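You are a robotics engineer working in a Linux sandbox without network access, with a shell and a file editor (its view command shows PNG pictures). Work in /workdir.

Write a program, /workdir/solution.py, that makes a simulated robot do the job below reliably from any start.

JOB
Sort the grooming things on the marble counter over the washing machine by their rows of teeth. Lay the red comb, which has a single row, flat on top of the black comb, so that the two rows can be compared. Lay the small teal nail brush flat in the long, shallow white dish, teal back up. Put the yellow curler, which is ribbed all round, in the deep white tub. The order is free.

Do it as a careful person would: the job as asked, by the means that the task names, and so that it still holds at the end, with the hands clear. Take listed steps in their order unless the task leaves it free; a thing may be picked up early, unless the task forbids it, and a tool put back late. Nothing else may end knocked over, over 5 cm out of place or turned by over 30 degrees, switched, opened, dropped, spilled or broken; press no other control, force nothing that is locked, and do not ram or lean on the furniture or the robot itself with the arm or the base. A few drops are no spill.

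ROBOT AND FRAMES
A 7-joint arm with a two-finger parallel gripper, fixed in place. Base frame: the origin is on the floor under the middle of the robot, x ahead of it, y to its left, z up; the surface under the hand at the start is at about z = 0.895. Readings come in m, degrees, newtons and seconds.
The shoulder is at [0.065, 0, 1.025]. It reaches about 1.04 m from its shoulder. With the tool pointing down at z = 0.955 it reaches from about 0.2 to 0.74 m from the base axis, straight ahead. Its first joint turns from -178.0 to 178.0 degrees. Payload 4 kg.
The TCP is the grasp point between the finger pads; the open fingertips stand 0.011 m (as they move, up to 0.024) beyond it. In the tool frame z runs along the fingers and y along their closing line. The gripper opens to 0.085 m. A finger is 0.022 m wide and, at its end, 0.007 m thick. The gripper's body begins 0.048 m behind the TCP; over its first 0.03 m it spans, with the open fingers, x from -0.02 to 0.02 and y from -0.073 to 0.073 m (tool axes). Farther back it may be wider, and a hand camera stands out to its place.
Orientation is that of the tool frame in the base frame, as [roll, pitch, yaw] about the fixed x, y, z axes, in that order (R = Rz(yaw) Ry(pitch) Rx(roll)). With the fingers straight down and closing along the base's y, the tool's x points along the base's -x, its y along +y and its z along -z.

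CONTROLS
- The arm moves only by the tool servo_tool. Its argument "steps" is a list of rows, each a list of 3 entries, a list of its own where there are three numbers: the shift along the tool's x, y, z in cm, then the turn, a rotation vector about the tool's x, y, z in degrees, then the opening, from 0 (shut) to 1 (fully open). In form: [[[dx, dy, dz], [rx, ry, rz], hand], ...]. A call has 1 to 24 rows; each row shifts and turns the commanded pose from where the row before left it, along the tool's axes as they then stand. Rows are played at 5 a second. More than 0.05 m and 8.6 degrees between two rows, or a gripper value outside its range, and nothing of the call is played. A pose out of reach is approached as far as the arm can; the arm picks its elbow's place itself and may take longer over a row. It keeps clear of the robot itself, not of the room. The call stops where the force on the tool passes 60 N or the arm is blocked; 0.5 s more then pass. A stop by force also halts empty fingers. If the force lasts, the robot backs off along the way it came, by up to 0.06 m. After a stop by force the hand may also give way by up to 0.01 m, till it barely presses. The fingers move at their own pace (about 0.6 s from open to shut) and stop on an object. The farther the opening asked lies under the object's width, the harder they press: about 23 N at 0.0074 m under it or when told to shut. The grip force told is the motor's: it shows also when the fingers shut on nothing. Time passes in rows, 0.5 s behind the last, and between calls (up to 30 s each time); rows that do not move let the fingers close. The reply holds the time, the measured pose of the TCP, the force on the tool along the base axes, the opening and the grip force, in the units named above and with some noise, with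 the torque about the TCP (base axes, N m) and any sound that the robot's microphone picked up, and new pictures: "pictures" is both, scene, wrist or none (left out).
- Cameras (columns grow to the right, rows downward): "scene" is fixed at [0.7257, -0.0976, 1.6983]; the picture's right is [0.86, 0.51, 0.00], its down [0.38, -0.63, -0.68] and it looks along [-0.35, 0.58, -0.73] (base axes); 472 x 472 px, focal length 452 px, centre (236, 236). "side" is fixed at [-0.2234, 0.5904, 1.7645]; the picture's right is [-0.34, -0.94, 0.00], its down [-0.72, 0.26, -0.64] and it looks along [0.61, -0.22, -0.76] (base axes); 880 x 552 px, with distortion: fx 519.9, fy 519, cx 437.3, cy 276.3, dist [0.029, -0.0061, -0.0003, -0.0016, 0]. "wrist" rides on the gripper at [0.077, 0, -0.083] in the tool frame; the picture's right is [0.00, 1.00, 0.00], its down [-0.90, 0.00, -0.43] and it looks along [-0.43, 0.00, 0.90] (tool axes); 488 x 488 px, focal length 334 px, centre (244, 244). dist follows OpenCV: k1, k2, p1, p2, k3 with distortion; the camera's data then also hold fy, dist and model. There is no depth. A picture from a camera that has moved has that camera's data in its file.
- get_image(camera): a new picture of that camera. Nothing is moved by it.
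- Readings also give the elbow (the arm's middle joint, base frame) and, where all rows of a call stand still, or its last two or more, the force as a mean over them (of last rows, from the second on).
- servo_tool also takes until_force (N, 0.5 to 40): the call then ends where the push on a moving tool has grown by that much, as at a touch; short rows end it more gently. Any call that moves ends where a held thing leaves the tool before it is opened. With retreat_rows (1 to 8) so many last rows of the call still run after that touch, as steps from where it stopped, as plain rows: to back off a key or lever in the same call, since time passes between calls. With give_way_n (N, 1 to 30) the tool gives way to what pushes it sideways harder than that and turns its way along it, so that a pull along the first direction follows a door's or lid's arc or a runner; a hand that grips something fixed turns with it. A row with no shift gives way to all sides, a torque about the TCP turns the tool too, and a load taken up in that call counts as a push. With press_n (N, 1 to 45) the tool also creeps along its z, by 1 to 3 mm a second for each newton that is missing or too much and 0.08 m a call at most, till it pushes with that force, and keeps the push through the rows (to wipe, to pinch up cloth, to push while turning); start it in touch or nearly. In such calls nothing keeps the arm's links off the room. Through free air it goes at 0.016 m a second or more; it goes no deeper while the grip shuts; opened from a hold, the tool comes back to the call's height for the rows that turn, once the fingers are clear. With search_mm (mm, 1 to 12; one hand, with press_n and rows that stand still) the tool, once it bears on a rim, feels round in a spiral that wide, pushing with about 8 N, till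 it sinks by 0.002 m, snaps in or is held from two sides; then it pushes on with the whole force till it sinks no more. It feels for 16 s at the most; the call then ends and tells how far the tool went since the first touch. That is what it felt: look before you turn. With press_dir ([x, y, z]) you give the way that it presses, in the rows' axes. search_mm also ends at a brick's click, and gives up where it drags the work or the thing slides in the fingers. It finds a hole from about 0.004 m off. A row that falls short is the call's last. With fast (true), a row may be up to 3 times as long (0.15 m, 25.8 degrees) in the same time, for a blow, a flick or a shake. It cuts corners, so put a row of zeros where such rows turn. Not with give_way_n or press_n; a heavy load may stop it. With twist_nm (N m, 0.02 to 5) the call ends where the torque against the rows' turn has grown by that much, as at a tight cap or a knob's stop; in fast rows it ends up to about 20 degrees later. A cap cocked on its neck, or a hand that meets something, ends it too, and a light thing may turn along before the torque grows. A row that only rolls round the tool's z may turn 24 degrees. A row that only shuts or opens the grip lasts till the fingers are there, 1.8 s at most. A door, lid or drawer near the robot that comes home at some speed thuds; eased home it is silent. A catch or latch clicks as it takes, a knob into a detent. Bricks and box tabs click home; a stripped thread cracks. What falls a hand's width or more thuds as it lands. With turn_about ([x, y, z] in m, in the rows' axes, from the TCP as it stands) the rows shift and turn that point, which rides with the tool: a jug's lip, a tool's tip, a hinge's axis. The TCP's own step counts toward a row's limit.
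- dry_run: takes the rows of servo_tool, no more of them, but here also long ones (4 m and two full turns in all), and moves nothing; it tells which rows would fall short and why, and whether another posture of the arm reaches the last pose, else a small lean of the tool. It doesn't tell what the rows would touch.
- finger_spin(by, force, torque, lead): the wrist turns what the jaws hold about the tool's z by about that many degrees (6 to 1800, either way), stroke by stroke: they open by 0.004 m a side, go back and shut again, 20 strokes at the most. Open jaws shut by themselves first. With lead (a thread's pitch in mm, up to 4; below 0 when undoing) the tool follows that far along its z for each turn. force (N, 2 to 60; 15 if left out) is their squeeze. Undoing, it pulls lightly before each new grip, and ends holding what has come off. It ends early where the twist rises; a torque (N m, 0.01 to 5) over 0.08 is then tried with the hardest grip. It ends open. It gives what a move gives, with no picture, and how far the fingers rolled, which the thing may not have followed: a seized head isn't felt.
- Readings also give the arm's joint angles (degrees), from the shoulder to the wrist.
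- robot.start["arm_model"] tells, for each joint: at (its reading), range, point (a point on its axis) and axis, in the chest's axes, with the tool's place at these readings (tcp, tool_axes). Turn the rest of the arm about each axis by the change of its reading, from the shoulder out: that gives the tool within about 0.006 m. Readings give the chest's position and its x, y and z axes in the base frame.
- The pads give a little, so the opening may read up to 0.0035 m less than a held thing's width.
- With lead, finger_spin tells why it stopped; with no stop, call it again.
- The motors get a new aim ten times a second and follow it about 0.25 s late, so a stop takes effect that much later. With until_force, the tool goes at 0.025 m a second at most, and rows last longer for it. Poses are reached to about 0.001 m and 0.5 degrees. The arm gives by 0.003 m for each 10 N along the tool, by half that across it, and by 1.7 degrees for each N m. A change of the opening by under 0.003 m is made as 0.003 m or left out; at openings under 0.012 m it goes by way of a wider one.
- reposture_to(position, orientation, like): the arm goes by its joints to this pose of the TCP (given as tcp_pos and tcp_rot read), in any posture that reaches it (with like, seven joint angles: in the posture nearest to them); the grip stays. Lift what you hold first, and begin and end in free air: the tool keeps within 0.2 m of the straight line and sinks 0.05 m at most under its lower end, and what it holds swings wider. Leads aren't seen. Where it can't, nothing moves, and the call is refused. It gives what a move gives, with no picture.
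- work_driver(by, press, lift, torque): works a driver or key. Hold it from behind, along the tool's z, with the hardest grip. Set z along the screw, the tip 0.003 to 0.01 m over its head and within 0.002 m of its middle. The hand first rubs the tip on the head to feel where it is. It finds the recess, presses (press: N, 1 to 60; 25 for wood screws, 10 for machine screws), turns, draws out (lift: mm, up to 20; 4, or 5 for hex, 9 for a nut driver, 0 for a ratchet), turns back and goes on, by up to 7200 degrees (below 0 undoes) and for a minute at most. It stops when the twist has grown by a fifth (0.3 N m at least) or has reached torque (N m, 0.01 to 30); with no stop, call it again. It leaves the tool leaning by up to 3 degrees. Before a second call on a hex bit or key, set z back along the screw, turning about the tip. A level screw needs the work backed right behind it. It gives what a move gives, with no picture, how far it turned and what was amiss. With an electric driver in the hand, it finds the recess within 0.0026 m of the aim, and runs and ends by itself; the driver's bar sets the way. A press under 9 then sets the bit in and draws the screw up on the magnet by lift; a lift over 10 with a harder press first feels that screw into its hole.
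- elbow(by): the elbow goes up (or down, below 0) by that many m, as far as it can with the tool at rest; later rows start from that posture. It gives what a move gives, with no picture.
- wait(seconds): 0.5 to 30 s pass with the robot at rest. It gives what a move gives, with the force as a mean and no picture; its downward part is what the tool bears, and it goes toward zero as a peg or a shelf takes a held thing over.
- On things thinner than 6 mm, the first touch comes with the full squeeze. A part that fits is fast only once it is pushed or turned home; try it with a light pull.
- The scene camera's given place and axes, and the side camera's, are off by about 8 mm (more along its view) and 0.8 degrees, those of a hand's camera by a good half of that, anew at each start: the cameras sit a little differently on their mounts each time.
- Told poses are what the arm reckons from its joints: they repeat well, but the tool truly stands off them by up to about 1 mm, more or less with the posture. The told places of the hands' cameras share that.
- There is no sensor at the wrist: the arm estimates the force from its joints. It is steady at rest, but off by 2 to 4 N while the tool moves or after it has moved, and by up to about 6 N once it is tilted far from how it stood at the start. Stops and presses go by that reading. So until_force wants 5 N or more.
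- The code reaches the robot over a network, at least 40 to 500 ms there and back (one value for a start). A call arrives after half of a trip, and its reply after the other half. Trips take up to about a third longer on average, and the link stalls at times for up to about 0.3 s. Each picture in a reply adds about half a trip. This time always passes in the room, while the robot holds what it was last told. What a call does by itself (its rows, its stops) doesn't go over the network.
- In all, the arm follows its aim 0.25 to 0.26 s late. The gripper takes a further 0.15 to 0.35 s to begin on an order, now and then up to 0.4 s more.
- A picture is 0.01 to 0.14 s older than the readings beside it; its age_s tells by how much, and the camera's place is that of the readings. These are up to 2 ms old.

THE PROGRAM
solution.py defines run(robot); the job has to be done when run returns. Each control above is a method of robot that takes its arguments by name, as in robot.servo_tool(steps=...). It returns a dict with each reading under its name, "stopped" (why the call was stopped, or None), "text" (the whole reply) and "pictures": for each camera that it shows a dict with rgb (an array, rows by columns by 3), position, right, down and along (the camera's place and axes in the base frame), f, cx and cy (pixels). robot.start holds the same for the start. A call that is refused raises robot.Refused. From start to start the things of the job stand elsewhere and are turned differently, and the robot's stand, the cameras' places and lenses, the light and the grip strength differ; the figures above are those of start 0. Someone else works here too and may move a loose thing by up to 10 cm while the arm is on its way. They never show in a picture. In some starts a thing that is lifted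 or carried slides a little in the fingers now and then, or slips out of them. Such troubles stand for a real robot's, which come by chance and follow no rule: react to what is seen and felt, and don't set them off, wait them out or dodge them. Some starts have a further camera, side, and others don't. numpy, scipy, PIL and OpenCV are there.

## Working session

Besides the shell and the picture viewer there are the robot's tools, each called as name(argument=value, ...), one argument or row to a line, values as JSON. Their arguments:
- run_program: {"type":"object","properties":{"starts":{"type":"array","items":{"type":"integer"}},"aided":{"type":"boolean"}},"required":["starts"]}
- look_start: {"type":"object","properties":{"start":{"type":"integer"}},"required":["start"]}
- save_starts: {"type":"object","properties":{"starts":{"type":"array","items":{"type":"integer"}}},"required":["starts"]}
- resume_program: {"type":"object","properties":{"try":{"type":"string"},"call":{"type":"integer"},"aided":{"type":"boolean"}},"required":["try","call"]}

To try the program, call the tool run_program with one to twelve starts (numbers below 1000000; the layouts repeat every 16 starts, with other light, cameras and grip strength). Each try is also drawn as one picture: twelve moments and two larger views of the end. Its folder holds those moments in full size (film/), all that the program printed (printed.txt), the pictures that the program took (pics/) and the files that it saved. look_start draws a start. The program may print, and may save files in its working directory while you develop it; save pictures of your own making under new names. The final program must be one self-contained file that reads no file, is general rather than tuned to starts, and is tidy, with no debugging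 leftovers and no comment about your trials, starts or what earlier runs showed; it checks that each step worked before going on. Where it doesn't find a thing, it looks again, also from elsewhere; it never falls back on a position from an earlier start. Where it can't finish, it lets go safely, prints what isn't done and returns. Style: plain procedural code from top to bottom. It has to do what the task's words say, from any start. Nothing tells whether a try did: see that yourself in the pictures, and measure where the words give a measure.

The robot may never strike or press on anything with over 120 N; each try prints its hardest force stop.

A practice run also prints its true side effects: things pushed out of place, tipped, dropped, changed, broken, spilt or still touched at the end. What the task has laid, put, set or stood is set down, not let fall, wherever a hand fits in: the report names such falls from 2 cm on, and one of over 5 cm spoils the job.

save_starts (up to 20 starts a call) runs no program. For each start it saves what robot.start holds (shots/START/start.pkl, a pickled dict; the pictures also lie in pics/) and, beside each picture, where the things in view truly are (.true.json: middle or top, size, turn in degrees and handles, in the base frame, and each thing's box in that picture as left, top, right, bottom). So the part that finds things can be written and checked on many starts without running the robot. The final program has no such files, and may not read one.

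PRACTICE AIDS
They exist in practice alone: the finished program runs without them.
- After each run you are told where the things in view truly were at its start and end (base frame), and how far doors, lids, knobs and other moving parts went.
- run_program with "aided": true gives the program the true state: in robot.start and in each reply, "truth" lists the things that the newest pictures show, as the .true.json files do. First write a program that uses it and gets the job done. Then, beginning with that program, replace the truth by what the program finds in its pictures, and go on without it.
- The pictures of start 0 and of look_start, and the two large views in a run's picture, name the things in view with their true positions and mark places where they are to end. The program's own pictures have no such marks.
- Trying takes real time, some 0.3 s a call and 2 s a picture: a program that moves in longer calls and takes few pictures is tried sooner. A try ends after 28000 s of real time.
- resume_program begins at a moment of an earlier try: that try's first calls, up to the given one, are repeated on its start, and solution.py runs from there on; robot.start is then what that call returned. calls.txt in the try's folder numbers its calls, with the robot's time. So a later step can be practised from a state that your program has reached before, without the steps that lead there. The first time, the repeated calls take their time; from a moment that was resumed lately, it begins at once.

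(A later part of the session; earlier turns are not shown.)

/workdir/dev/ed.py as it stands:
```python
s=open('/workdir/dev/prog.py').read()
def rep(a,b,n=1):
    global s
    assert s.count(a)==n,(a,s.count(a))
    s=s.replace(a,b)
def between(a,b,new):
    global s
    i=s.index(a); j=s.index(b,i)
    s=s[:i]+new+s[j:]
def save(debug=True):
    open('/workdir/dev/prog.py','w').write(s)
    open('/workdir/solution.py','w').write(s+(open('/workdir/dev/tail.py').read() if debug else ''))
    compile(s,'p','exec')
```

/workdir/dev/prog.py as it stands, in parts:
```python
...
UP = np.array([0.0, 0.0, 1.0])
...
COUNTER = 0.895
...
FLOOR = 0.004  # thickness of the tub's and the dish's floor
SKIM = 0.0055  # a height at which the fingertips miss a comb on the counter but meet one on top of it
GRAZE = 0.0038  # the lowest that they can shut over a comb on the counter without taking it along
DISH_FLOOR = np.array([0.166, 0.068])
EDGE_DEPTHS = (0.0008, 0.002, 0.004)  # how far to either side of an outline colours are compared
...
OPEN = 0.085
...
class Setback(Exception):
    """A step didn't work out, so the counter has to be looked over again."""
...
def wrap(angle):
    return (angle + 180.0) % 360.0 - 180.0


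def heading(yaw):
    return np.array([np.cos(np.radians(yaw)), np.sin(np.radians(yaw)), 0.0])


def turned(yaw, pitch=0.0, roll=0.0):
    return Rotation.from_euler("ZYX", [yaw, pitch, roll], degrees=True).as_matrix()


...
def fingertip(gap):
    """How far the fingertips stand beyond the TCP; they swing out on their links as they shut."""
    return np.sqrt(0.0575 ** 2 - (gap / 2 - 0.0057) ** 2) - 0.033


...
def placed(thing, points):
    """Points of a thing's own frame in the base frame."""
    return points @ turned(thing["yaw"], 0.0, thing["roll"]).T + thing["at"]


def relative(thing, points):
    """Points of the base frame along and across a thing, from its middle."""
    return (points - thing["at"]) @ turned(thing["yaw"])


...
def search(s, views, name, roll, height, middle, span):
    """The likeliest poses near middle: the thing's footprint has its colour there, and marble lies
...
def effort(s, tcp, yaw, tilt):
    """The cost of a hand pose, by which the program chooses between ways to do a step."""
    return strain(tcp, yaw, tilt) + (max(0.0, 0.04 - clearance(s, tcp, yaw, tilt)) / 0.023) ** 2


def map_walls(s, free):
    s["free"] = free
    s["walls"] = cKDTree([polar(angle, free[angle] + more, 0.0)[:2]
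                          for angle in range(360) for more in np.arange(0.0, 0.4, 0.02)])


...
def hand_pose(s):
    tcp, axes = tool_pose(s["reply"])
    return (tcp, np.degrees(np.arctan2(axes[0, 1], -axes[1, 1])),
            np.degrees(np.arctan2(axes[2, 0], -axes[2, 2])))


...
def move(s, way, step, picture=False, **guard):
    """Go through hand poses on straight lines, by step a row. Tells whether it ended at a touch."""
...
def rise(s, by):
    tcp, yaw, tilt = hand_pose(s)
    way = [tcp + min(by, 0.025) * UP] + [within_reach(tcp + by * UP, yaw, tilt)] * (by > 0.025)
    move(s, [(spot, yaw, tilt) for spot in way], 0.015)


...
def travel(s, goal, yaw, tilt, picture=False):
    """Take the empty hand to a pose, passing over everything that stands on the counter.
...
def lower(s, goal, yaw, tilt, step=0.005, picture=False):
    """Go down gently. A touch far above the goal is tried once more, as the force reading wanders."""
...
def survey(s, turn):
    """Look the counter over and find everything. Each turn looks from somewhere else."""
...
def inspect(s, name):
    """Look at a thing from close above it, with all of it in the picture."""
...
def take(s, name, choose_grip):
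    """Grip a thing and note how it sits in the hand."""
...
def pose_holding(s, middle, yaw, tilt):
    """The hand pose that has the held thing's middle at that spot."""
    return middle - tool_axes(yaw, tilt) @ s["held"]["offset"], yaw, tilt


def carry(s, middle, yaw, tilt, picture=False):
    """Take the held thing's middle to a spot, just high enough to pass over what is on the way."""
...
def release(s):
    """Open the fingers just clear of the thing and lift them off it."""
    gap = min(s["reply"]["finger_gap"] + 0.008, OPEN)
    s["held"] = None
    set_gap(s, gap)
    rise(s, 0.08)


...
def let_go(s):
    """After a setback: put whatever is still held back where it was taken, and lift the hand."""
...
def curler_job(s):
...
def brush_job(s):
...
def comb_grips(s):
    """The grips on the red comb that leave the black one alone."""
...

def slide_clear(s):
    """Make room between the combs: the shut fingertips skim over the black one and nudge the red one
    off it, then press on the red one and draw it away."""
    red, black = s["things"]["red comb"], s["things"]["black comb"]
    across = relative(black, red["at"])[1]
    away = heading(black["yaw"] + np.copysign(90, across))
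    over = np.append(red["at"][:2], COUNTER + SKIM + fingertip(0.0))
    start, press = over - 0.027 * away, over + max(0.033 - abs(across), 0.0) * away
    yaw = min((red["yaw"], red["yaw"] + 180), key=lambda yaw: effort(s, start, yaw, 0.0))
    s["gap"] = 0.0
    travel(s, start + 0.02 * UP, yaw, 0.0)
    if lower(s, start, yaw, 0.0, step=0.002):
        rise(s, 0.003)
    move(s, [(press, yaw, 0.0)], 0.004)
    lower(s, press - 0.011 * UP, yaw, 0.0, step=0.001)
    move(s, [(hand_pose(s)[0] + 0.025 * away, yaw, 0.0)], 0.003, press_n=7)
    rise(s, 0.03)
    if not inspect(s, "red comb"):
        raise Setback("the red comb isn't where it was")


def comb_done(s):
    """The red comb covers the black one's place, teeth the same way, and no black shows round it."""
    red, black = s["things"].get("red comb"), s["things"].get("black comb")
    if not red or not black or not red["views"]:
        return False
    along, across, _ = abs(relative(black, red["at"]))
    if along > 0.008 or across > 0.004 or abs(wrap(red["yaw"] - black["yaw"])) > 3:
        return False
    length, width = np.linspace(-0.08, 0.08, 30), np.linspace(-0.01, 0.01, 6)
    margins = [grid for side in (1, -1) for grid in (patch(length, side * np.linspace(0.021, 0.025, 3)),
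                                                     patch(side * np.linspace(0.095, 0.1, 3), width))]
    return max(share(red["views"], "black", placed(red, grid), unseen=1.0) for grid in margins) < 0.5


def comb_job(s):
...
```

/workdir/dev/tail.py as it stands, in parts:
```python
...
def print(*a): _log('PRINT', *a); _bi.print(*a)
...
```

View /tmp/m.png

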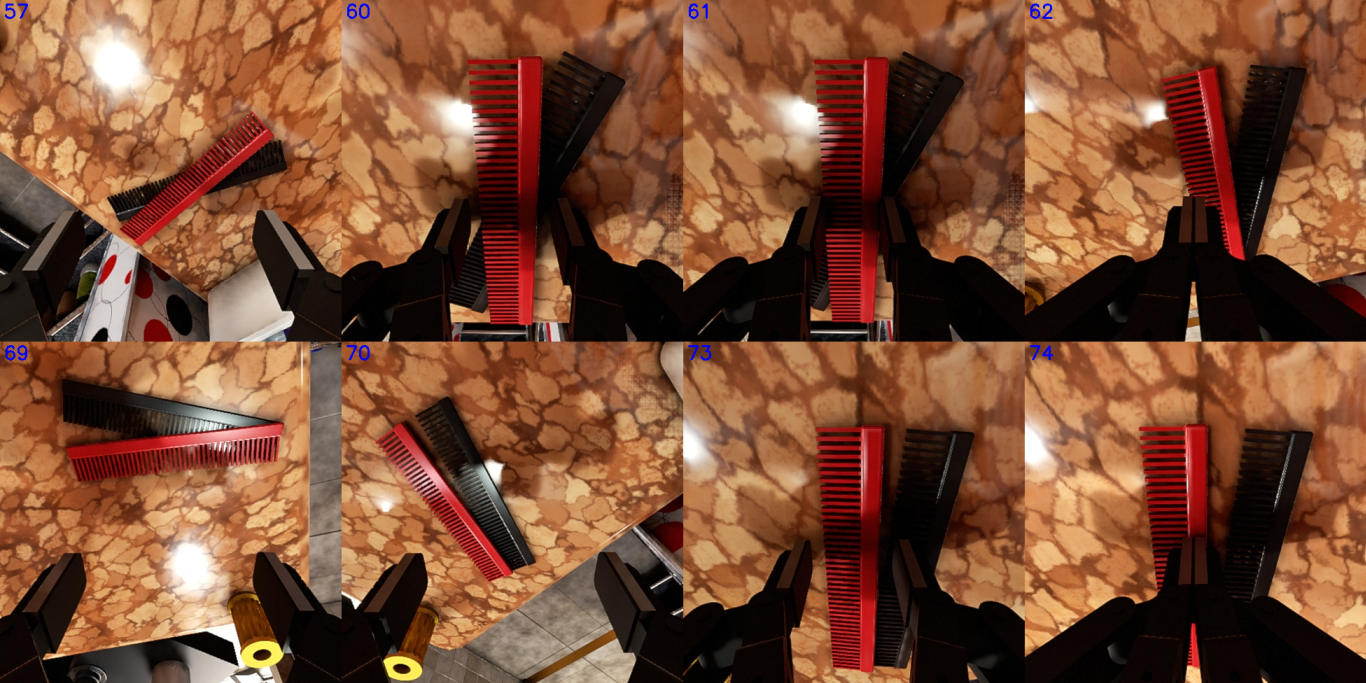

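```bash
cd /workdir; python - <<'E'
import glob,re,numpy as np
z=[]
for d in sorted(glob.glob('runs/0[12][0-9]_start*')):
    if int(d[5:8])<17: continue
    try: T=open(d+'/trace.txt').read().split('\n')
    except: continue
    for l in T:
        m=re.search(r'take>lower n1\d \[\s*\S+\s+\S+\s+([\d.]+)\s*\].*gap([\d.]+).*stopped',l)
        if m:
            g=float(m[2]); z.append(float(m[1])-(np.sqrt(0.0575**2-(g/2-0.0057)**2)-0.033)-0.895)
print(np.sort(np.round(np.array(z)*1000,1)))
E
cd dev; python - <<'E'
from ed import *
rep('''SKIM = 0.0055  # a height at which the fingertips miss a comb on the counter but meet one on top of it
GRAZE = 0.0038  # the lowest that they can shut over a comb on the counter without taking it along
''','''GRAZE = 0.0038  # the lowest that the fingertips can shut over a comb without taking it along
LEANING = 0.0053  # a comb whose middle stands higher than this doesn't lie flat on the counter
''')
between('def slide_clear(s):','def comb_done(s):','''def make_room(s):
    """Shift a red comb that lies too close to the black one for the fingers. A touch on its middle tells
    whether it lies flat, and can be drawn away, or leans on the black one, and is pushed on up."""
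    red, black = s["things"]["red comb"], s["things"]["black comb"]
    across = relative(black, red["at"])[1]
    away = heading(red["yaw"] + 90)
    away *= np.sign(across * away @ heading(black["yaw"] + 90))
    middle = np.append(red["at"][:2], COUNTER + fingertip(0.0))
    yaw = min((red["yaw"], red["yaw"] + 180), key=lambda yaw: effort(s, middle, yaw, 0.0))
    s["gap"] = 0.0
    travel(s, middle + 0.016 * UP, yaw, 0.0)
    lower(s, middle - 0.004 * UP, yaw, 0.0, step=0.001)
    if hand_pose(s)[0][2] < middle[2] + LEANING:
        move(s, [(hand_pose(s)[0] + 0.025 * away, yaw, 0.0)], 0.003, press_n=7)
    else:
        start = middle + 0.029 * away + 0.001 * UP
        move(s, [(spot + 0.016 * UP, yaw, 0.0) for spot in (middle, start)], 0.01)
        if lower(s, start, yaw, 0.0, step=0.002):
            rise(s, 0.001)
        move(s, [(hand_pose(s)[0] - (abs(across) + 0.001) * away, yaw, 0.0)], 0.003)
    rise(s, 0.03)
    if not inspect(s, "red comb"):
        raise Setback("the red comb isn't where it was")


''')
rep('        slide_clear(s)\n','        make_room(s)\n')
save(debug=False)
E
cat > t_room.py <<'E'

def _truth(s):
    T = s['reply'].get('truth', [])
    T = T.get('things', []) if isinstance(T, dict) else T
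    return [t['centre'] + [t['yaw']] for t in T if t['name'] == 'comb']
_B = {}
def _rel(s):
    T = _truth(s)
    if len(T) < 2: return T
    b = _B.setdefault('b', min(T, key=lambda t: np.linalg.norm(np.array(t[:2]) - s['things']['black comb']['at'][:2])))
    k = int(np.argmin([np.linalg.norm(np.subtract(t[:3], b[:3]) * [1, 1, 20]) for t in T]))
    b, r = T[k], T[1 - k]; d = np.subtract(b[:2], _B['b'][:2]); dy = wrap(b[3] - _B['b'][3]); _B['b'] = b
    q = (np.array(r[:3]) - b[:3]) @ turned(b[3]) * 1000
    return f"[red {q[0]:.0f},{q[1]:.0f},z{q[2]:.0f},{wrap(r[3] - b[3]):.0f}deg black moved {1000 * np.linalg.norm(d):.0f},{dy:.0f}deg]"
def _retry(s, f, tag):
    for k in range(5):
        try:
            if k: survey(s, k)
            return f()
        except Setback as e:
            print('  ', tag, 'Setback', e); let_go(s)
_room0 = make_room
def make_room(s):
    a = _rel(s); _room0(s); print('    room', a, '->', _rel(s))
def run(robot):
    s = {"robot": robot, "reply": robot.start, "gap": OPEN, "held": None, "things": {}, "mount": np.zeros(6)}
    map_walls(s, np.full(360, 0.55))
    survey(s, 0)
    _retry(s, lambda: curler_job(s), 'curler')
    _retry(s, lambda: brush_job(s), 'brush')
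    inspect(s, 'black comb'); inspect(s, 'red comb')
    for along, off, dy in CASES:
        def misplace():
            inspect(s, "red comb")
            if not comb_grips(s): make_room(s)
            grip = take(s, "red comb", comb_grip)
            black = s["things"]["black comb"]
            yaw = black["yaw"] + grip["turn"] + dy
            middle = placed(black, np.array([along, off, 0.008]))
            carry(s, middle + 0.02 * UP, yaw, 0.0)
            move(s, [pose_holding(s, middle, yaw, 0.0)], 0.005)
            release(s)
            s["things"]["red comb"].update(at=middle, yaw=yaw - grip["turn"], views=[])
            inspect(s, "red comb")
        _retry(s, misplace, 'misplace')
        print((along, off, dy), _rel(s))
        _retry(s, lambda: comb_job(s), 'job')
        print('    end', _rel(s), comb_done(s))
CASES = [(0.0, 0.02, 17), (0.01, -0.013, 9), (0, -0.022, 0), (0.02, 0.027, -3), (0, 0.036, 10), (-0.02, -0.033, 0), (0, -0.03, -14)]
E
cd ..; cat dev/prog.py dev/t_room.py dev/tail.py > solution.py; python -c "compile(open('/workdir/solution.py').read(),'s','exec')"
```

```text
[-1.  -0.9 -0.8 -0.8 -0.7 -0.7 -0.6 -0.4 -0.4 -0.4 -0.4 -0.4 -0.3 -0.3
 -0.3 -0.3 -0.3 -0.3 -0.3 -0.3 -0.3 -0.2 -0.2 -0.2 -0.2 -0.2 -0.2 -0.2
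 -0.1 -0.1 -0.1 -0.1 -0.1 -0.1  0.   0.   0.   0.  -0.   0.   0.1  0.1
  0.1  0.1  0.1  0.1  0.2  0.2  0.2  0.6  0.7  0.7  3.5  3.9]
```

run_program(
  starts=[16,21,6],
  aided=true,
)

```text
start 16: the program ran to its end; ended at 1311 s after 522 calls; force stops 0; side effects: none; picture: runs/026_start16/film.png
truly, at the start (base frame, m): comb middle [0.35, 0.389, 0.897], turned 120.0 degrees; comb middle [0.546, 0.252, 0.897], turned 12.0 degrees; bench nail brush middle [0.239, 0.488, 0.911], turned 125.0 degrees; wax disc dish top [0.181, 0.639, 0.899], turned -45.0 degrees; hair curler middle [0.38, 0.26, 0.925], turned -91.0 degrees; white plastic tub top [0.689, 0.499, 0.899], turned -45.0 degrees; cotton wool ball middle [0.39, 0.424, 0.902]; washing machine programme dial middle [0.34, 0.19, 0.757], turned to 0.0 degrees (shut 0.0, open 270.0)
truly, at the end (base frame, m): comb middle [0.55, 0.241, 0.901], turned 8.0 degrees; comb middle [0.551, 0.241, 0.897], turned 9.0 degrees; bench nail brush middle [0.2, 0.62, 0.915], turned -46.0 degrees; wax disc dish top [0.181, 0.639, 0.899], turned -45.0 degrees; hair curler middle [0.679, 0.489, 0.929], turned -53.0 degrees; white plastic tub top [0.689, 0.5, 0.899], turned -45.0 degrees; cotton wool ball middle [0.39, 0.424, 0.902]; white plastic tub middle [0.689, 0.5, 0.934], turned -45.0 degrees; washing machine programme dial middle [0.34, 0.19, 0.757], turned to 0.0 degrees (shut 0.0, open 270.0); hair curler middle [0.717, 0.528, 0.929], turned -45.0 degrees; manicure case middle [0.784, 0.581, 0.971], turned -45.0 degrees
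truly, parts that move: washing machine programme dial turns from 0 (shut) to 270 (open) degrees: 0 at the start, 0 to 0 on the way, 0 at the end; right woven basket lid turns from 0 (shut) to 92 (open) degrees: -0 at the start, -0 to -0 on the way, -0 at the end; towel radiator return valve turns from 0 (shut) to 180 (open) degrees: 180 at the start, 180 to 180 on the way, 180 at the end; washing machine door turns from 0 (shut) to 125 (open) degrees: 0 at the start, 0 to 0 on the way, 0 at the end; dotted shoe rack clear flap turns from 0 (shut) to 170 (open) degrees: -0 at the start, -0 to -0 on the way, -0 at the end
(0.0, 0.02, 17) [red 2,20,z4,17deg black moved 0,0deg]
    room [red 2,20,z4,17deg black moved 0,0deg] -> [red 4,5,z4,18deg black moved 5,0deg]
    end [red 2,-1,z4,-1deg black moved 3,0deg] True
(0.01, -0.013, 9) [red 11,-14,z4,9deg black moved 0,0deg]
    room [red 11,-14,z4,9deg black moved 0,0deg] -> [red 9,-3,z4,9deg black moved 1,0deg]
    end [red -0,-1,z4,0deg black moved 2,0deg] True
(0, -0.022, 0) [red 1,-25,z2,1deg black moved 1,0deg]
    room [red 1,-25,z2,1deg black moved 0,0deg] -> [red 1,-16,z4,0deg black moved 9,0deg]
   job Setback the fingers didn't get hold of the red comb
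Setback: the arm fell short of its aim
    room [red 2,-23,z3,-1deg black moved 1,0deg] -> [red 2,-19,z3,0deg black moved 2,-1deg]
   job Setback the fingers didn't get hold of the red comb
Setback: the arm fell short of its aim
   job Setback the fingers didn't get hold of the red comb
Setback: the arm fell short of its aim
    end [red 3,-1,z4,0deg black moved 6,0deg] True
(0.02, 0.027, -3) [red 23,31,z2,-4deg black moved 1,0deg]
    room [red 23,31,z2,-4deg black moved 0,0deg] -> [red 21,17,z4,0deg black moved 8,-4deg]
   job Setback the fingers didn't get hold of the red comb
    room [red 21,34,z0,0deg black moved 2,0deg] -> [red 23,58,z0,0deg black moved 0,0deg]
   job Setback there is no room for the fingers beside the red comb
    end [red 1,-1,z4,0deg black moved 0,0deg] True
(0, 0.036, 10) [red -2,35,z2,9deg black moved 0,0deg]
    room [red -2,35,z2,9deg black moved 0,0deg] -> [red 3,11,z4,8deg black moved 5,1deg]
    end [red 0,0,z4,0deg black moved 4,0deg] True
(-0.02, -0.033, 0) [red -20,-34,z0,-1deg black moved 1,0deg]
    room [red -20,-34,z0,-1deg black moved 0,0deg] -> [red -20,-53,z0,-1deg black moved 0,0deg]
    end [red -1,-1,z4,1deg black moved 1,0deg] True
(0, -0.03, -14) [red -3,-29,z3,-14deg black moved 1,0deg]
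    room [red -3,-29,z3,-14deg black moved 0,0deg] -> [red 1,-8,z4,-15deg black moved 3,1deg]
    end [red -1,0,z4,-1deg black moved 1,0deg] True

start 21: the program ran to its end; ended at 2945 s after 1219 calls; force stops 0; side effects: none; picture: runs/026_start21/film.png
truly, at the start (base frame, m): comb middle [0.345, 0.194, 0.897], turned -159.0 degrees; comb middle [0.499, 0.189, 0.897], turned -110.0 degrees; bench nail brush middle [0.111, 0.432, 0.911], turned 159.0 degrees; wax disc dish top [0.227, 0.552, 0.899], turned 155.0 degrees; hair curler middle [0.291, 0.393, 0.925], turned -43.0 degrees; white plastic tub top [0.668, 0.449, 0.899], turned -45.0 degrees; wax disc dish middle [0.227, 0.552, 0.901], turned 155.0 degrees; cotton wool ball middle [0.319, 0.424, 0.902]; washing machine power key middle [0.076, 0.389, 0.768], slid to -0.0 (shut 0.0, open 0.004); washing machine half load key middle [0.104, 0.361, 0.768], slid to -0.0 (shut 0.0, open 0.004); washing machine soap drawer middle [0.016, 0.55, 0.777], slid to 0.0 (shut 0.0, open 0.15)
truly, at the end (base frame, m): comb middle [0.483, 0.185, 0.91], turned -102.0 degrees; comb middle [0.526, 0.184, 0.897], turned -95.0 degrees; bench nail brush middle [0.241, 0.546, 0.915], turned 154.0 degrees; wax disc dish top [0.227, 0.552, 0.899], turned 155.0 degrees; hair curler middle [0.659, 0.437, 0.929], turned -63.0 degrees; white plastic tub top [0.668, 0.45, 0.899], turned -45.0 degrees; cotton wool ball middle [0.319, 0.424, 0.902]; white plastic tub middle [0.668, 0.45, 0.934], turned -45.0 degrees; towel radiator return valve middle [0.637, 0.624, 1.3], turned to 180.0 degrees (shut 0.0, open 180.0)
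truly, parts that move: washing machine power key slides from 0 (shut) to 4 (open) mm: -0 at the start, -0 to -0 on the way, -0 at the end; washing machine half load key slides from 0 (shut) to 4 (open) mm: -0 at the start, -0 to -0 on the way, -0 at the end; washing machine soap drawer slides from 0 (shut) to 150 (open) mm: 0 at the start, 0 to 0 on the way, 0 at the end; washing machine programme dial turns from 0 (shut) to 270 (open) degrees: 0 at the start, 0 to 0 on the way, 0 at the end; right woven basket lid turns from 0 (shut) to 92 (open) degrees: -0 at the start, -0 to -0 on the way, -0 at the end; towel radiator return valve turns from 0 (shut) to 180 (open) degrees: 180 at the start, 180 to 180 on the way, 180 at the end; washing machine door turns from 0 (shut) to 125 (open) degrees: 0 at the start, 0 to 0 on the way, 0 at the end; dotted shoe rack clear flap turns from 0 (shut) to 170 (open) degrees: -0 at the start, -0 to -0 on the way, -0 at the end
im
   misplace Setback the red comb isn't in sight
   misplace Setback the red comb isn't in sight
   misplace Setback the red comb isn't in sight
   misplace Setback the red comb isn't in sight
(0.02, 0.027, -3) [red 3,-43,z13,-7deg black moved 0,0deg]
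   job Setback the red comb isn't in sight
Setback: the arm fell short of its aim
   job Setback the red comb isn't in sight
   job Setback the red comb isn't in sight
   job Setback the red comb isn't in sight
   job Setback the red comb isn't in sight
    end [red 3,-43,z13,-7deg black moved 0,0deg] False
   misplace Setback the red comb isn't in sight
Setback: the arm fell short of its aim
   misplace Setback the red comb isn't in sight
   misplace Setback the red comb isn't in sight
   misplace Setback the red comb isn't in sight
   misplace Setback the red comb isn't in sight
(0, 0.036, 10) [red 3,-43,z13,-7deg black moved 0,0deg]
   job Setback the red comb isn't in sight
Setback: the arm fell short of its aim
   job Setback the red comb isn't in sight
   job Setback the red comb isn't in sight
   job Setback the red comb isn't in sight
   job Setback the red comb isn't in sight
    end [red 3,-43,z13,-7deg black moved 0,0deg] False
   misplace Setback the red comb isn't in sight
Setback: the arm fell short of its aim
   misplace Setback the red comb isn't in sight
   misplace Setback the red comb isn't in sight
   misplace Setback the red comb isn't in sight
   misplace Setback the red comb isn't in sight
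(-0.02, -0.033, 0) [red 3,-43,z13,-7deg black moved 0,0deg]
   job Setback the red comb isn't in sight
Setback: the arm fell short of its aim
   job Setback the red comb isn't in sight
   job Setback the red comb isn't in sight
   job Setback the red comb isn't in sight
   job Setback the red comb isn't in sight
    end [red 3,-43,z13,-7deg black moved 0,0deg] False
   misplace Setback the red comb isn't in sight
Setback: the arm fell short of its aim
   misplace Setback the red comb isn't in sight
   misplace Setback the red comb isn't in sight
   misplace Setback the red comb isn't in sight
   misplace Setback the red comb isn't in sight
(0, -0.03, -14) [red 3,-43,z13,-7deg black moved 0,0deg]
   job Setback the red comb isn't in sight
Setback: the arm fell short of its aim
   job Setback the red comb isn't in sight
   job Setback the red comb isn't in sight
   job Setback the red comb isn't in sight
   job Setback the red comb isn't in sight
    end [red 3,-43,z13,-7deg black moved 0,0deg] False

start 6: the program ran to its end; ended at 1202 s after 515 calls; force stops 0; side effects: none; picture: runs/026_start6/film.png
truly, at the start (base frame, m): comb middle [0.342, 0.244, 0.897], turned -53.0 degrees; comb middle [0.559, 0.297, 0.897], turned -69.0 degrees; bench nail brush middle [0.182, 0.431, 0.911], turned -31.0 degrees; wax disc dish top [0.238, 0.521, 0.899], turned 151.0 degrees; hair curler middle [0.44, 0.13, 0.925], turned -103.0 degrees; white plastic tub top [0.727, 0.405, 0.899], turned -45.0 degrees; wax disc dish middle [0.238, 0.521, 0.901], turned 151.0 degrees; cotton wool ball middle [0.355, 0.459, 0.902]; washing machine half load key middle [0.139, 0.396, 0.768], slid to -0.0 (shut 0.0, open 0.004); washing machine power key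 middle [0.111, 0.425, 0.768], slid to -0.0 (shut 0.0, open 0.004)
truly, at the end (base frame, m): comb middle [0.557, 0.299, 0.901], turned -69.0 degrees; comb middle [0.558, 0.298, 0.897], turned -69.0 degrees; bench nail brush middle [0.238, 0.522, 0.915], turned -30.0 degrees; wax disc dish top [0.238, 0.521, 0.899], turned 151.0 degrees; hair curler middle [0.716, 0.394, 0.929], turned -38.0 degrees; white plastic tub top [0.727, 0.405, 0.899], turned -45.0 degrees; white plastic tub middle [0.727, 0.405, 0.934], turned -45.0 degrees; hair curler middle [0.756, 0.434, 0.929], turned -45.0 degrees; cotton wool ball middle [0.355, 0.459, 0.902]; manicure case middle [0.823, 0.487, 0.971], turned -45.0 degrees; right trainer middle [0.899, 0.255, 1.1], turned 134.0 degrees; washing machine programme dial middle [0.304, 0.225, 0.757], turned to 0.0 degrees (shut 0.0, open 270.0); wax disc dish middle [0.238, 0.521, 0.901], turned 151.0 degrees; white sock basket middle [0.959, 0.196, 0.92], turned -45.0 degrees
truly, parts that move: washing machine half load key slides from 0 (shut) to 4 (open) mm: -0 at the start, -0 to -0 on the way, -0 at the end; washing machine power key slides from 0 (shut) to 4 (open) mm: -0 at the start, -0 to -0 on the way, -0 at the end; washing machine programme dial turns from 0 (shut) to 270 (open) degrees: 0 at the start, 0 to 0 on the way, 0 at the end; right woven basket lid turns from 0 (shut) to 92 (open) degrees: -0 at the start, -0 to -0 on the way, -0 at the end; towel radiator return valve turns from 0 (shut) to 180 (open) degrees: 180 at the start, 180 to 180 on the way, 180 at the end; dotted shoe rack clear flap turns from 0 (shut) to 170 (open) degrees: -0 at the start, -0 to -0 on the way, -0 at the end; washing machine soap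 drawer slides from 0 (shut) to 150 (open) mm: 0 at the start, 0 to 0 on the way, 0 at the end; washing machine door turns from 0 (shut) to 125 (open) degrees: 0 at the start, 0 to 0 on the way, 0 at the end
(0.0, 0.02, 17) [red -1,21,z3,17deg black moved 0,0deg]
    room [red -1,21,z3,17deg black moved 0,0deg] -> [red 3,7,z4,16deg black moved 1,0deg]
    end [red 1,-0,z4,-1deg black moved 0,0deg] True
(0.01, -0.013, 9) [red 9,-16,z4,8deg black moved 0,0deg]
    room [red 9,-16,z4,8deg black moved 0,0deg] -> [red 9,-12,z4,7deg black moved 4,0deg]
    end [red -0,-1,z4,-1deg black moved 0,0deg] True
(0, -0.022, 0) [red -1,-21,z3,0deg black moved 0,0deg]
    room [red -1,-21,z3,0deg black moved 0,0deg] -> [red -0,-18,z3,0deg black moved 10,0deg]
   job Setback the fingers didn't get hold of the red comb
Setback: the arm fell short of its aim
    room [red -1,-26,z2,1deg black moved 1,0deg] -> [red -2,-23,z3,0deg black moved 5,1deg]
   job Setback the fingers didn't get hold of the red comb
    room [red -1,-34,z0,0deg black moved 1,0deg] -> [red -2,-55,z0,0deg black moved 0,0deg]
   job Setback there is no room for the fingers beside the red comb
    end [red 1,-0,z4,0deg black moved 1,0deg] True
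(0.02, 0.027, -3) [red 22,26,z2,-1deg black moved 0,0deg]
    room [red 22,26,z2,-1deg black moved 0,0deg] -> [red 22,24,z3,0deg black moved 13,-1deg]
   job Setback the fingers didn't get hold of the red comb
    room [red 23,32,z2,-2deg black moved 1,1deg] -> [red 23,27,z2,0deg black moved 7,-2deg]
   job Setback the fingers didn't get hold of the red comb
    room [red 23,35,z0,0deg black moved 0,0deg] -> [red 23,59,z0,0deg black moved 0,0deg]
   job Setback there is no room for the fingers beside the red comb
    end [red 0,0,z4,0deg black moved 0,0deg] True
(0, 0.036, 10) [red -2,37,z2,9deg black moved 0,0deg]
    room [red -2,37,z2,9deg black moved 0,0deg] -> [red 2,11,z4,7deg black moved 4,1deg]
    end [red -1,0,z4,0deg black moved 0,0deg] True
(-0.02, -0.033, 0) [red -21,-34,z0,0deg black moved 0,0deg]
    room [red -21,-34,z0,0deg black moved 0,0deg] -> [red -21,-56,z0,0deg black moved 0,0deg]
    end [red -0,-1,z4,0deg black moved 1,0deg] True
(0, -0.03, -14) [red -1,-32,z3,-13deg black moved 0,0deg]
    room [red -1,-32,z3,-13deg black moved 0,0deg] -> [red 2,-11,z4,-13deg black moved 3,0deg]
    end [red -1,-1,z4,0deg black moved 0,0deg] True
```

```bash
cd /workdir; head -12 runs/026_start21/printed.txt; T=runs/026_start21/trace.txt; n=$(grep -n "PRINT (0, -0.022" $T | cut -d: -f1); sed -n "${n},$((n+150))p" $T | grep -v "survey\|-> tub\|-> dish\|-> purple\|-> curler\|-> brush\|elbow" | sed 's/J\[[^]]*\]//; s/_retry>//; s/<lambda>>//; s/comb_job>//' | cut -c1-140 | head -80
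```

```text
   curler Setback something is in the way under the hand
Setback: something is in the way under the hand
   misplace Setback the red comb slipped out of the fingers
(0.0, 0.02, 17) [red -1,20,z3,18deg black moved 0,0deg]
    room [red -1,20,z3,18deg black moved 0,0deg] -> [red 2,8,z4,18deg black moved 1,0deg]
    end [red 2,1,z4,0deg black moved 0,0deg] True
   misplace Setback the red comb slipped out of the fingers
    room [red 15,-20,z3,-2deg black moved 0,0deg] -> [red 14,-17,z4,0deg black moved 10,-2deg]
   misplace Setback the fingers didn't get hold of the red comb
Setback: the arm fell short of its aim
   misplace Setback the fingers didn't get hold of the red comb
    room [red 11,-36,z0,-1deg black moved 0,0deg] -> [red 11,-60,z0,0deg black moved 0,0deg]
PRINT (0, -0.022, 0) [red 3,-43,z13,-7deg black moved 0,0deg]
PRINT    job Setback the red comb isn't in sight
t1122 let_go>release>set_gap n3 [0.4284 0.2405 1.2303] rel-55 tilt-0 gap0.0853  F[1.1, 0.3, 1.7]  
t1124 let_go>release>rise n8 [0.4288 0.2408 1.2502] rel-55 tilt-0 gap0.0853  F[0.0, 0.0, 0.3]  
PRINT Setback: the arm fell short of its aim
    -> red comb None 1.9s
    -> black comb [0.5272 0.1837] yaw-95.2 roll0 m0.54 s3.41 1.9s
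PRINT    job Setback the red comb isn't in sight
t1172 let_go>release>set_gap n3 [0.4285 0.2399 1.1506] rel-55 tilt-0 gap0.0853  F[0.8, 1.0, 1.7]  
t1174 let_go>release>rise n7 [0.4288 0.2394 1.2306] rel-55 tilt0 gap0.0853  F[0.4, 0.8, 2.2]  
    -> red comb None 1.9s
    -> black comb [0.5266 0.183 ] yaw-95.2 roll0 m0.47 s2.45 1.9s
PRINT    job Setback the red comb isn't in sight
t1223 let_go>release>set_gap n3 [0.3762 0.3048 1.1496] rel-85 tilt0 gap0.0853  F[0.7, 1.7, 3.1]  
t1225 let_go>release>rise n7 [0.3762 0.305  1.23  ] rel-85 tilt0 gap0.0853  F[0.3, 1.2, 2.2]  
    -> red comb None 2.0s
    -> black comb [0.5273 0.1829] yaw-94.7 roll0 m0.50 s2.53 2.0s
PRINT    job Setback the red comb isn't in sight
t1273 let_go>release>set_gap n3 [0.3979 0.2825 1.1491] rel-70 tilt0 gap0.0853  F[1.5, 1.0, 1.6]  
t1275 let_go>release>rise n7 [0.3982 0.2828 1.2292] rel-70 tilt0 gap0.0853  F[0.2, 1.1, 2.5]  
    -> red comb None 2.0s
    -> black comb [0.5273 0.1829] yaw-95.0 roll0 m0.53 s3.40 2.2s
PRINT    job Setback the red comb isn't in sight
t1322 let_go>release>set_gap n3 [0.4288 0.2395 1.1499] rel-55 tilt0 gap0.0853  F[0.5, 0.9, 3.4]  
t1324 let_go>release>rise n7 [0.4291 0.2394 1.2297] rel-55 tilt0 gap0.0853  F[-0.8, 1.3, 2.5]  
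PRINT     end [red 3,-43,z13,-7deg black moved 0,0deg] False
PRINT    misplace Setback the red comb isn't in sight
t1326 let_go>release>set_gap n3 [0.4291 0.2395 1.2297] rel-55 tilt0 gap0.0853  F[-0.8, 1.3, 2.5]  
t1327 let_go>release>rise n8 [0.4289 0.2395 1.2508] rel-55 tilt0 gap0.0853  F[0.0, 0.7, 2.2]  
PRINT Setback: the arm fell short of its aim
    -> red comb None 1.9s
    -> black comb [0.5273 0.1829] yaw-95.1 roll0 m0.53 s3.39 2.0s
PRINT    misplace Setback the red comb isn't in sight
t1375 let_go>release>set_gap n3 [0.4286 0.2403 1.1504] rel-55 tilt0 gap0.0853  F[0.6, 0.6, 2.3]  
t1377 let_go>release>rise n7 [0.4285 0.2395 1.2297] rel-55 tilt-0 gap0.0853  F[0.2, 1.0, 1.5]  
    -> red comb None 2.0s
    -> black comb [0.5267 0.183 ] yaw-95.2 roll0 m0.47 s2.47 2.1s
PRINT    misplace Setback the red comb isn't in sight
t1425 let_go>release>set_gap n3 [0.3767 0.3059 1.15  ] rel-85 tilt0 gap0.0853  F[0.7, 0.8, 2.2]  
t1427 let_go>release>rise n7 [0.3764 0.3051 1.2292] rel-85 tilt0 gap0.0853  F[0.3, -0.3, 2.4]  
    -> red comb None 2.2s
    -> black comb [0.527 0.183] yaw-95.1 roll0 m0.49 s2.52 2.2s
PRINT    misplace Setback the red comb isn't in sight
t1480 let_go>release>set_gap n3 [0.3972 0.2831 1.1502] rel-70 tilt1 gap0.0853  F[1.1, -1.6, 3.8]  
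t1482 let_go>release>rise n7 [0.3978 0.2829 1.2301] rel-70 tilt0 gap0.0853  F[0.3, 0.2, 2.8]  
    -> red comb None 1.9s
    -> black comb [0.5273 0.1834] yaw-95.1 roll0 m0.53 s3.37 2.1s
PRINT    misplace Setback the red comb isn't in sight
t1529 let_go>release>set_gap n3 [0.428  0.2394 1.1503] rel-55 tilt-0 gap0.0853  F[0.1, -0.7, 2.8]  
t1531 let_go>release>rise n7 [0.4285 0.2388 1.2295] rel-55 tilt0 gap0.0853  F[-0.8, 0.8, 0.8]  
PRINT (0.02, 0.027, -3) [red 3,-43,z13,-7deg black moved 0,0deg]
```

```bash
cd /workdir; sed -n 12,24p runs/026_start21/printed.txt; T=runs/026_start21/trace.txt; n=$(grep -n "red comb None" $T | head -1 | cut -d: -f1); sed -n "$((n-60)),$((n+8))p" $T | grep -v "survey\|-> tub\|-> dish\|-> purple\|-> curler\|-> brush\|elbow" | sed 's/J\[[^]]*\]//; s/_retry>//; s/<lambda>>//; s/comb_job>//' | cut -c1-140 | tail -45; echo ----; n=$(grep -n "curler Setback" $T | head -1 | cut -d: -f1); sed -n "$((n-22)),$((n+12))p" $T | sed 's/_retry>//; s/<lambda>>//; s/comb_job>//' | cut -c1-190
```

```text
    room [red 11,-36,z0,-1deg black moved 0,0deg] -> [red 11,-60,z0,0deg black moved 0,0deg]
(0.01, -0.013, 9) [red 11,-22,z3,9deg black moved 0,0deg]
   job Setback the fingers didn't get hold of the red comb
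Setback: the arm fell short of its aim
   job Setback the red comb isn't in sight
   job Setback the red comb isn't in sight
   job Setback the red comb isn't in sight
   job Setback the red comb isn't in sight
    end [red 3,-43,z13,-7deg black moved 19,17deg] False
   misplace Setback the red comb isn't in sight
Setback: the arm fell short of its aim
   misplace Setback the red comb isn't in sight
   misplace Setback the red comb isn't in sight
    -> red comb [0.4706 0.188 ] yaw-112.6 roll0 m0.90 s1.00 0.3s
t660 misplace>make_room>make_room>travel n22 [0.4705 0.1883 0.9343] rel43 tilt-0 gap0.0000  F[-0.1, 0.2, 2.2]  
t664 misplace>make_room>make_room>lower n21 [0.4704 0.1882 0.9228] rel43 tilt-0 gap0.0000  F[0.4, 0.2, 4.1]  stopped in row 15: the force on
t666 misplace>make_room>make_room n10 [0.4482 0.1974 0.9228] rel41 tilt0 gap0.0000  F[1.8, -0.5, 7.5]  
t668 misplace>make_room>make_room>rise n4 [0.4473 0.1975 0.9501] rel41 tilt0 gap0.0000  F[-0.5, 0.5, 2.1]  
t670 misplace>make_room>make_room>inspect>travel n6 [0.4706 0.1883 1.0088] rel30 tilt0 gap0.0853  F[-0.4, 0.9, 2.7] PIC96 
    -> red comb [0.4484 0.1979] yaw-112.1 roll0 m0.84 s1.00 0.3s
PRINT     room [red 11,-36,z0,-1deg black moved 0,0deg] -> [red 11,-60,z0,0deg black moved 0,0deg]
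t672 misplace>take>close_in>travel n5 [0.449  0.1977 1.0193] rel41 tilt-0 gap0.0853  F[-0.2, -0.1, 1.3] PIC97 
    -> red comb [0.4485 0.1978] yaw-112.1 roll0 m0.89 s1.00 0.3s
t676 misplace>take>close_in>lower n12 [0.4477 0.1977 0.9683] rel41 tilt0 gap0.0440  F[0.1, 0.6, 1.9] PIC98 
    -> red comb [0.4483 0.1979] yaw-112.3 roll0 m0.90 s1.00 0.3s
t677 misplace>take>close_in n2 [0.4491 0.1982 0.9699] rel41 tilt-0 gap0.0440  F[0.5, 1.4, 1.4]  
t680 misplace>take>close_in>lower n11 [0.4469 0.1979 0.9241] rel41 tilt0 gap0.0440  F[-0.5, 1.5, 0.9] PIC99 
    -> red comb [0.4483 0.1979] yaw-112.2 roll0 m0.90 s1.00 0.3s
t683 misplace>take>lower n15 [0.4476 0.1974 0.9171] rel41 tilt0 gap0.0440  F[-0.4, 2.6, 2.4]  stopped in row 11: the force on the tool chang
t684 misplace>take n2 [0.4487 0.1985 0.9189] rel40 tilt-0 gap0.0440  F[-0.8, 1.6, 1.3]  
t686 misplace>take>set_gap n3 [0.4486 0.1986 0.919 ] rel40 tilt-0 gap0.0301  F[-0.7, 1.5, 1.5] PIC100 
    -> in hand [-0.2 -0.5  0.2]
t688 misplace>carry n6 [0.4828 0.1845 0.9468] rel55 tilt0 gap0.0301  F[-1.4, 1.0, 2.4]  
t690 misplace n5 [0.4829 0.1844 0.9266] rel55 tilt0 gap0.0301  F[-0.9, 0.0, 3.5]  
t692 misplace>release>set_gap n3 [0.4827 0.1843 0.9271] rel55 tilt0 gap0.0387  F[-0.6, 0.3, 2.8]  
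t694 misplace>release>rise n7 [0.4825 0.1846 1.0073] rel55 tilt0 gap0.0387  F[0.5, 2.4, 1.7]  
t697 misplace>inspect>travel n11 [0.4655 0.1767 1.025 ] rel90 tilt0 gap0.0849  F[0.3, 1.5, 1.2] PIC101 
    -> red comb [0.4865 0.1816] yaw-102.1 roll0 m0.59 s1.00 0.3s
PRINT (0.01, -0.013, 9) [red 11,-22,z3,9deg black moved 0,0deg]
t699 inspect>travel n4 [0.4678 0.1732 1.0088] rel90 tilt0 gap0.0849  F[-0.4, 1.3, 3.4] PIC102 
    -> red comb [0.4856 0.1817] yaw-103.0 roll0 m0.61 s1.00 0.3s
t703 take>close_in>travel n11 [0.4804 0.1626 1.0215] rel56 tilt0 gap0.0849  F[-0.7, 1.3, 1.0] PIC103 
    -> red comb [0.4851 0.1832] yaw-102.7 roll0 m0.73 s1.00 0.3s
t706 take>close_in>lower n11 [0.4811 0.1632 0.9728] rel56 tilt-0 gap0.0443  F[0.2, 0.7, 3.1] PIC104 
    -> red comb [0.485  0.1833] yaw-102.5 roll0 m0.71 s0.92 0.3s
t708 take>close_in n2 [0.4808 0.1639 0.9729] rel56 tilt0 gap0.0443  F[-0.2, 0.2, 2.0]  
t711 take>close_in>lower n12 [0.4805 0.1644 0.9216] rel56 tilt0 gap0.0443  F[-0.1, 1.5, 3.1] PIC105 
    -> red comb [0.4829 0.1755] yaw-102.4 roll0 m0.73 s0.90 0.3s
t713 take>set_gap n3 [0.4801 0.1642 0.9325] rel56 tilt0 gap0.0112  F[-5.1, -0.3, 20.1] PIC106 
PRINT    job Setback the fingers didn't get hold of the red comb
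t716 let_go>release>set_gap n3 [0.4796 0.1649 0.9369] rel56 tilt1 gap0.0189  F[-0.8, 0.4, 1.3]  
t718 let_go>release>rise n7 [0.4803 0.1648 1.002 ] rel56 tilt0 gap0.0189  F[-0.5, 0.6, 2.5]  
PRINT Setback: the arm fell short of its aim
    -> red comb None 2.1s
    -> black comb [0.5271 0.1827] yaw-95.0 roll0 m0.53 s3.40 2.1s
PRINT    job Setback the red comb isn't in sight
t763 let_go>release>set_gap n3 [0.4287 0.2392 1.1499] rel-55 tilt-0 gap0.0853  F[-0.3, 1.1, 3.5]  
t765 let_go>release>rise n7 [0.4286 0.2391 1.2298] rel-55 tilt-0 gap0.0853  F[-1.6, 1.3, 0.9]  
----
    -> curler None 0.1s
t59 curler_job>take>close_in>travel n19 [0.2903 0.3918 1.0586] rel0 tilt18 gap0.0853 J[ 51   8 -10  99   2  55  -1] F[0.6, 0.7, 1.2] PIC7 
    -> curler [0.2918 0.3925] yaw0.0 roll0 m0.84 s1.00 0.2s
t62 curler_job>take>close_in>lower n12 [0.291  0.3906 1.0067] rel1 tilt18 gap0.0601 J[ 51  11 -10 105   3  46  -2] F[-0.7, 3.1, 1.5] PIC8 
    -> curler [0.2919 0.3924] yaw0.0 roll0 m0.83 s1.00 0.2s
t63 curler_job>take>close_in n2 [0.291  0.3906 1.0071] rel1 tilt18 gap0.0601 J[ 51  11 -10 105   3  46  -2] F[-0.7, 3.1, 1.6]  
t66 curler_job>take>close_in>lower n12 [0.2908 0.3907 0.9583] rel0 tilt18 gap0.0601 J[ 53  14  -8 111   2  36  -1] F[-1.2, 1.8, 3.5] PIC9 
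    -> curler [0.2922 0.3928] yaw0.0 roll0 m0.88 s1.00 0.2s
t69 curler_job>take>set_gap n3 [0.2906 0.3906 0.9582] rel0 tilt18 gap0.0369 J[ 53  14  -8 111   2  36  -1] F[-1.1, 1.6, 3.8] PIC10 
    -> in hand [ 1.6 -1.3  0.5]
t76 curler_job>carry n23 [0.5518 0.3584 0.982 ] rel9 tilt18 gap0.0360 J[33 32 -3 78 -2 52 11] F[0.4, 1.4, 1.0] PIC11 
    -> in hand [ 2.   5.1 -4. ]
t79 curler_job n12 [0.6556 0.4338 1.0541] rel9 tilt18 gap0.0360 J[35 53  0 24 -4 86 10] F[-0.3, 0.8, 1.6] PIC12 
    -> tub [0.6698 0.4489] yaw45.0 roll0 m0.83 s0.73 0.3s
    -> purple curler [0.6987 0.4787] yaw0.0 roll0 m0.55 s1.00 0.0s
    -> in hand [-3.9  2.7 -0.3]
t81 curler_job n2 [0.6542 0.4334 1.0517] rel9 tilt18 gap0.0360 J[35 53  0 25 -4 85 10] F[-0.4, 1.5, 2.0]  
t85 curler_job>set_down>lower n17 [0.6527 0.4322 0.9762] rel9 tilt23 gap0.0360 J[34 47 -1 53 -4 58 12] F[-0.2, 1.2, 6.1]  
t87 curler_job>set_down>lower n19 [0.6532 0.4333 0.976 ] rel8 tilt22 gap0.0360 J[34 47 -1 52 -4 59 11] F[-1.3, 1.1, 3.0]  stopped in row 8: the force on the tool changed by as much a
t88 curler_job>set_down>lower>rise n2 [0.6529 0.4318 0.9798] rel8 tilt22 gap0.0360 J[34 47 -1 52 -4 60 11] F[-0.8, 2.0, 1.8]  
t91 curler_job>set_down>lower n22 [0.6527 0.4325 0.9761] rel9 tilt22 gap0.0360 J[34 47 -1 51 -4 60 12] F[-0.1, 1.3, 2.9]  stopped in row 11: the force on the tool changed by as much 
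t92 curler_job>set_down>lower>rise n2 [0.6525 0.4324 0.98  ] rel9 tilt22 gap0.0360 J[34 47 -1 51 -3 60 12] F[-1.0, 1.0, 1.2]  
PRINT    curler Setback something is in the way under the hand
t100 let_go n34 [0.2915 0.3908 0.9751] rel0 tilt18 gap0.0360 J[ 49  13 -11 109   4  40  -2] F[-1.8, 1.6, 2.5]  
t102 let_go>lower n11 [0.2914 0.3911 0.9751] rel0 tilt18 gap0.0360 J[ 49  13 -11 109   4  40  -2] F[-2.1, 1.5, 2.4]  stopped in row 3: the force on the tool changed by as much a
t103 let_go>lower>rise n2 [0.2913 0.3913 0.9791] rel0 tilt18 gap0.0360 J[ 50  13 -11 109   4  41  -4] F[-2.5, 1.3, 1.2]  
t104 let_go>lower n13 [0.2911 0.3909 0.975 ] rel0 tilt18 gap0.0360 J[ 50  13 -11 109   5  40  -4] F[-1.4, 0.8, 2.6]  stopped in row 5: the force on the tool changed by as much a
t106 let_go>lower>rise n2 [0.2909 0.3907 0.9792] rel0 tilt18 gap0.0360 J[ 50  12 -11 109   4  40  -3] F[-1.3, 1.5, 1.9]  
PRINT Setback: something is in the way under the hand
t107 let_go>release>set_gap n3 [0.291  0.3907 0.979 ] rel0 tilt18 gap0.0440 J[ 49  13 -12 109   3  41  -2] F[-1.2, 1.4, 1.5]  
t109 let_go>release>rise n7 [0.2902 0.3908 1.0592] rel0 tilt18 gap0.0440 J[ 49   8 -12  98   2  56  -2] F[0.7, 1.2, 0.6]  
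t117 survey>travel n20 [0.3435 0.2827 1.1793] rel100 tilt0 gap0.0440 J[ 31  14 -19  67   4 100  96] F[0.8, 1.5, 1.7]  
t121 survey>travel n7 [0.3742 0.2456 1.1804] rel115 tilt-0 gap0.0853 J[ 38  12   0  68   0 100 115] F[-0.4, 1.0, 0.7] PIC13 
t127 survey>travel n19 [0.1444 0.4737 1.3098] rel15 tilt20 gap0.0853 J[ 74  16  -2  41  -6 104  16] F[1.0, -0.2, 1.9] PIC14 
t130 survey>travel n13 [0.3027 0.4371 1.33  ] rel15 tilt22 gap0.0853 J[ 59  20   6  31 -11 109  17] F[0.7, 0.1, 2.7] PIC15 
```

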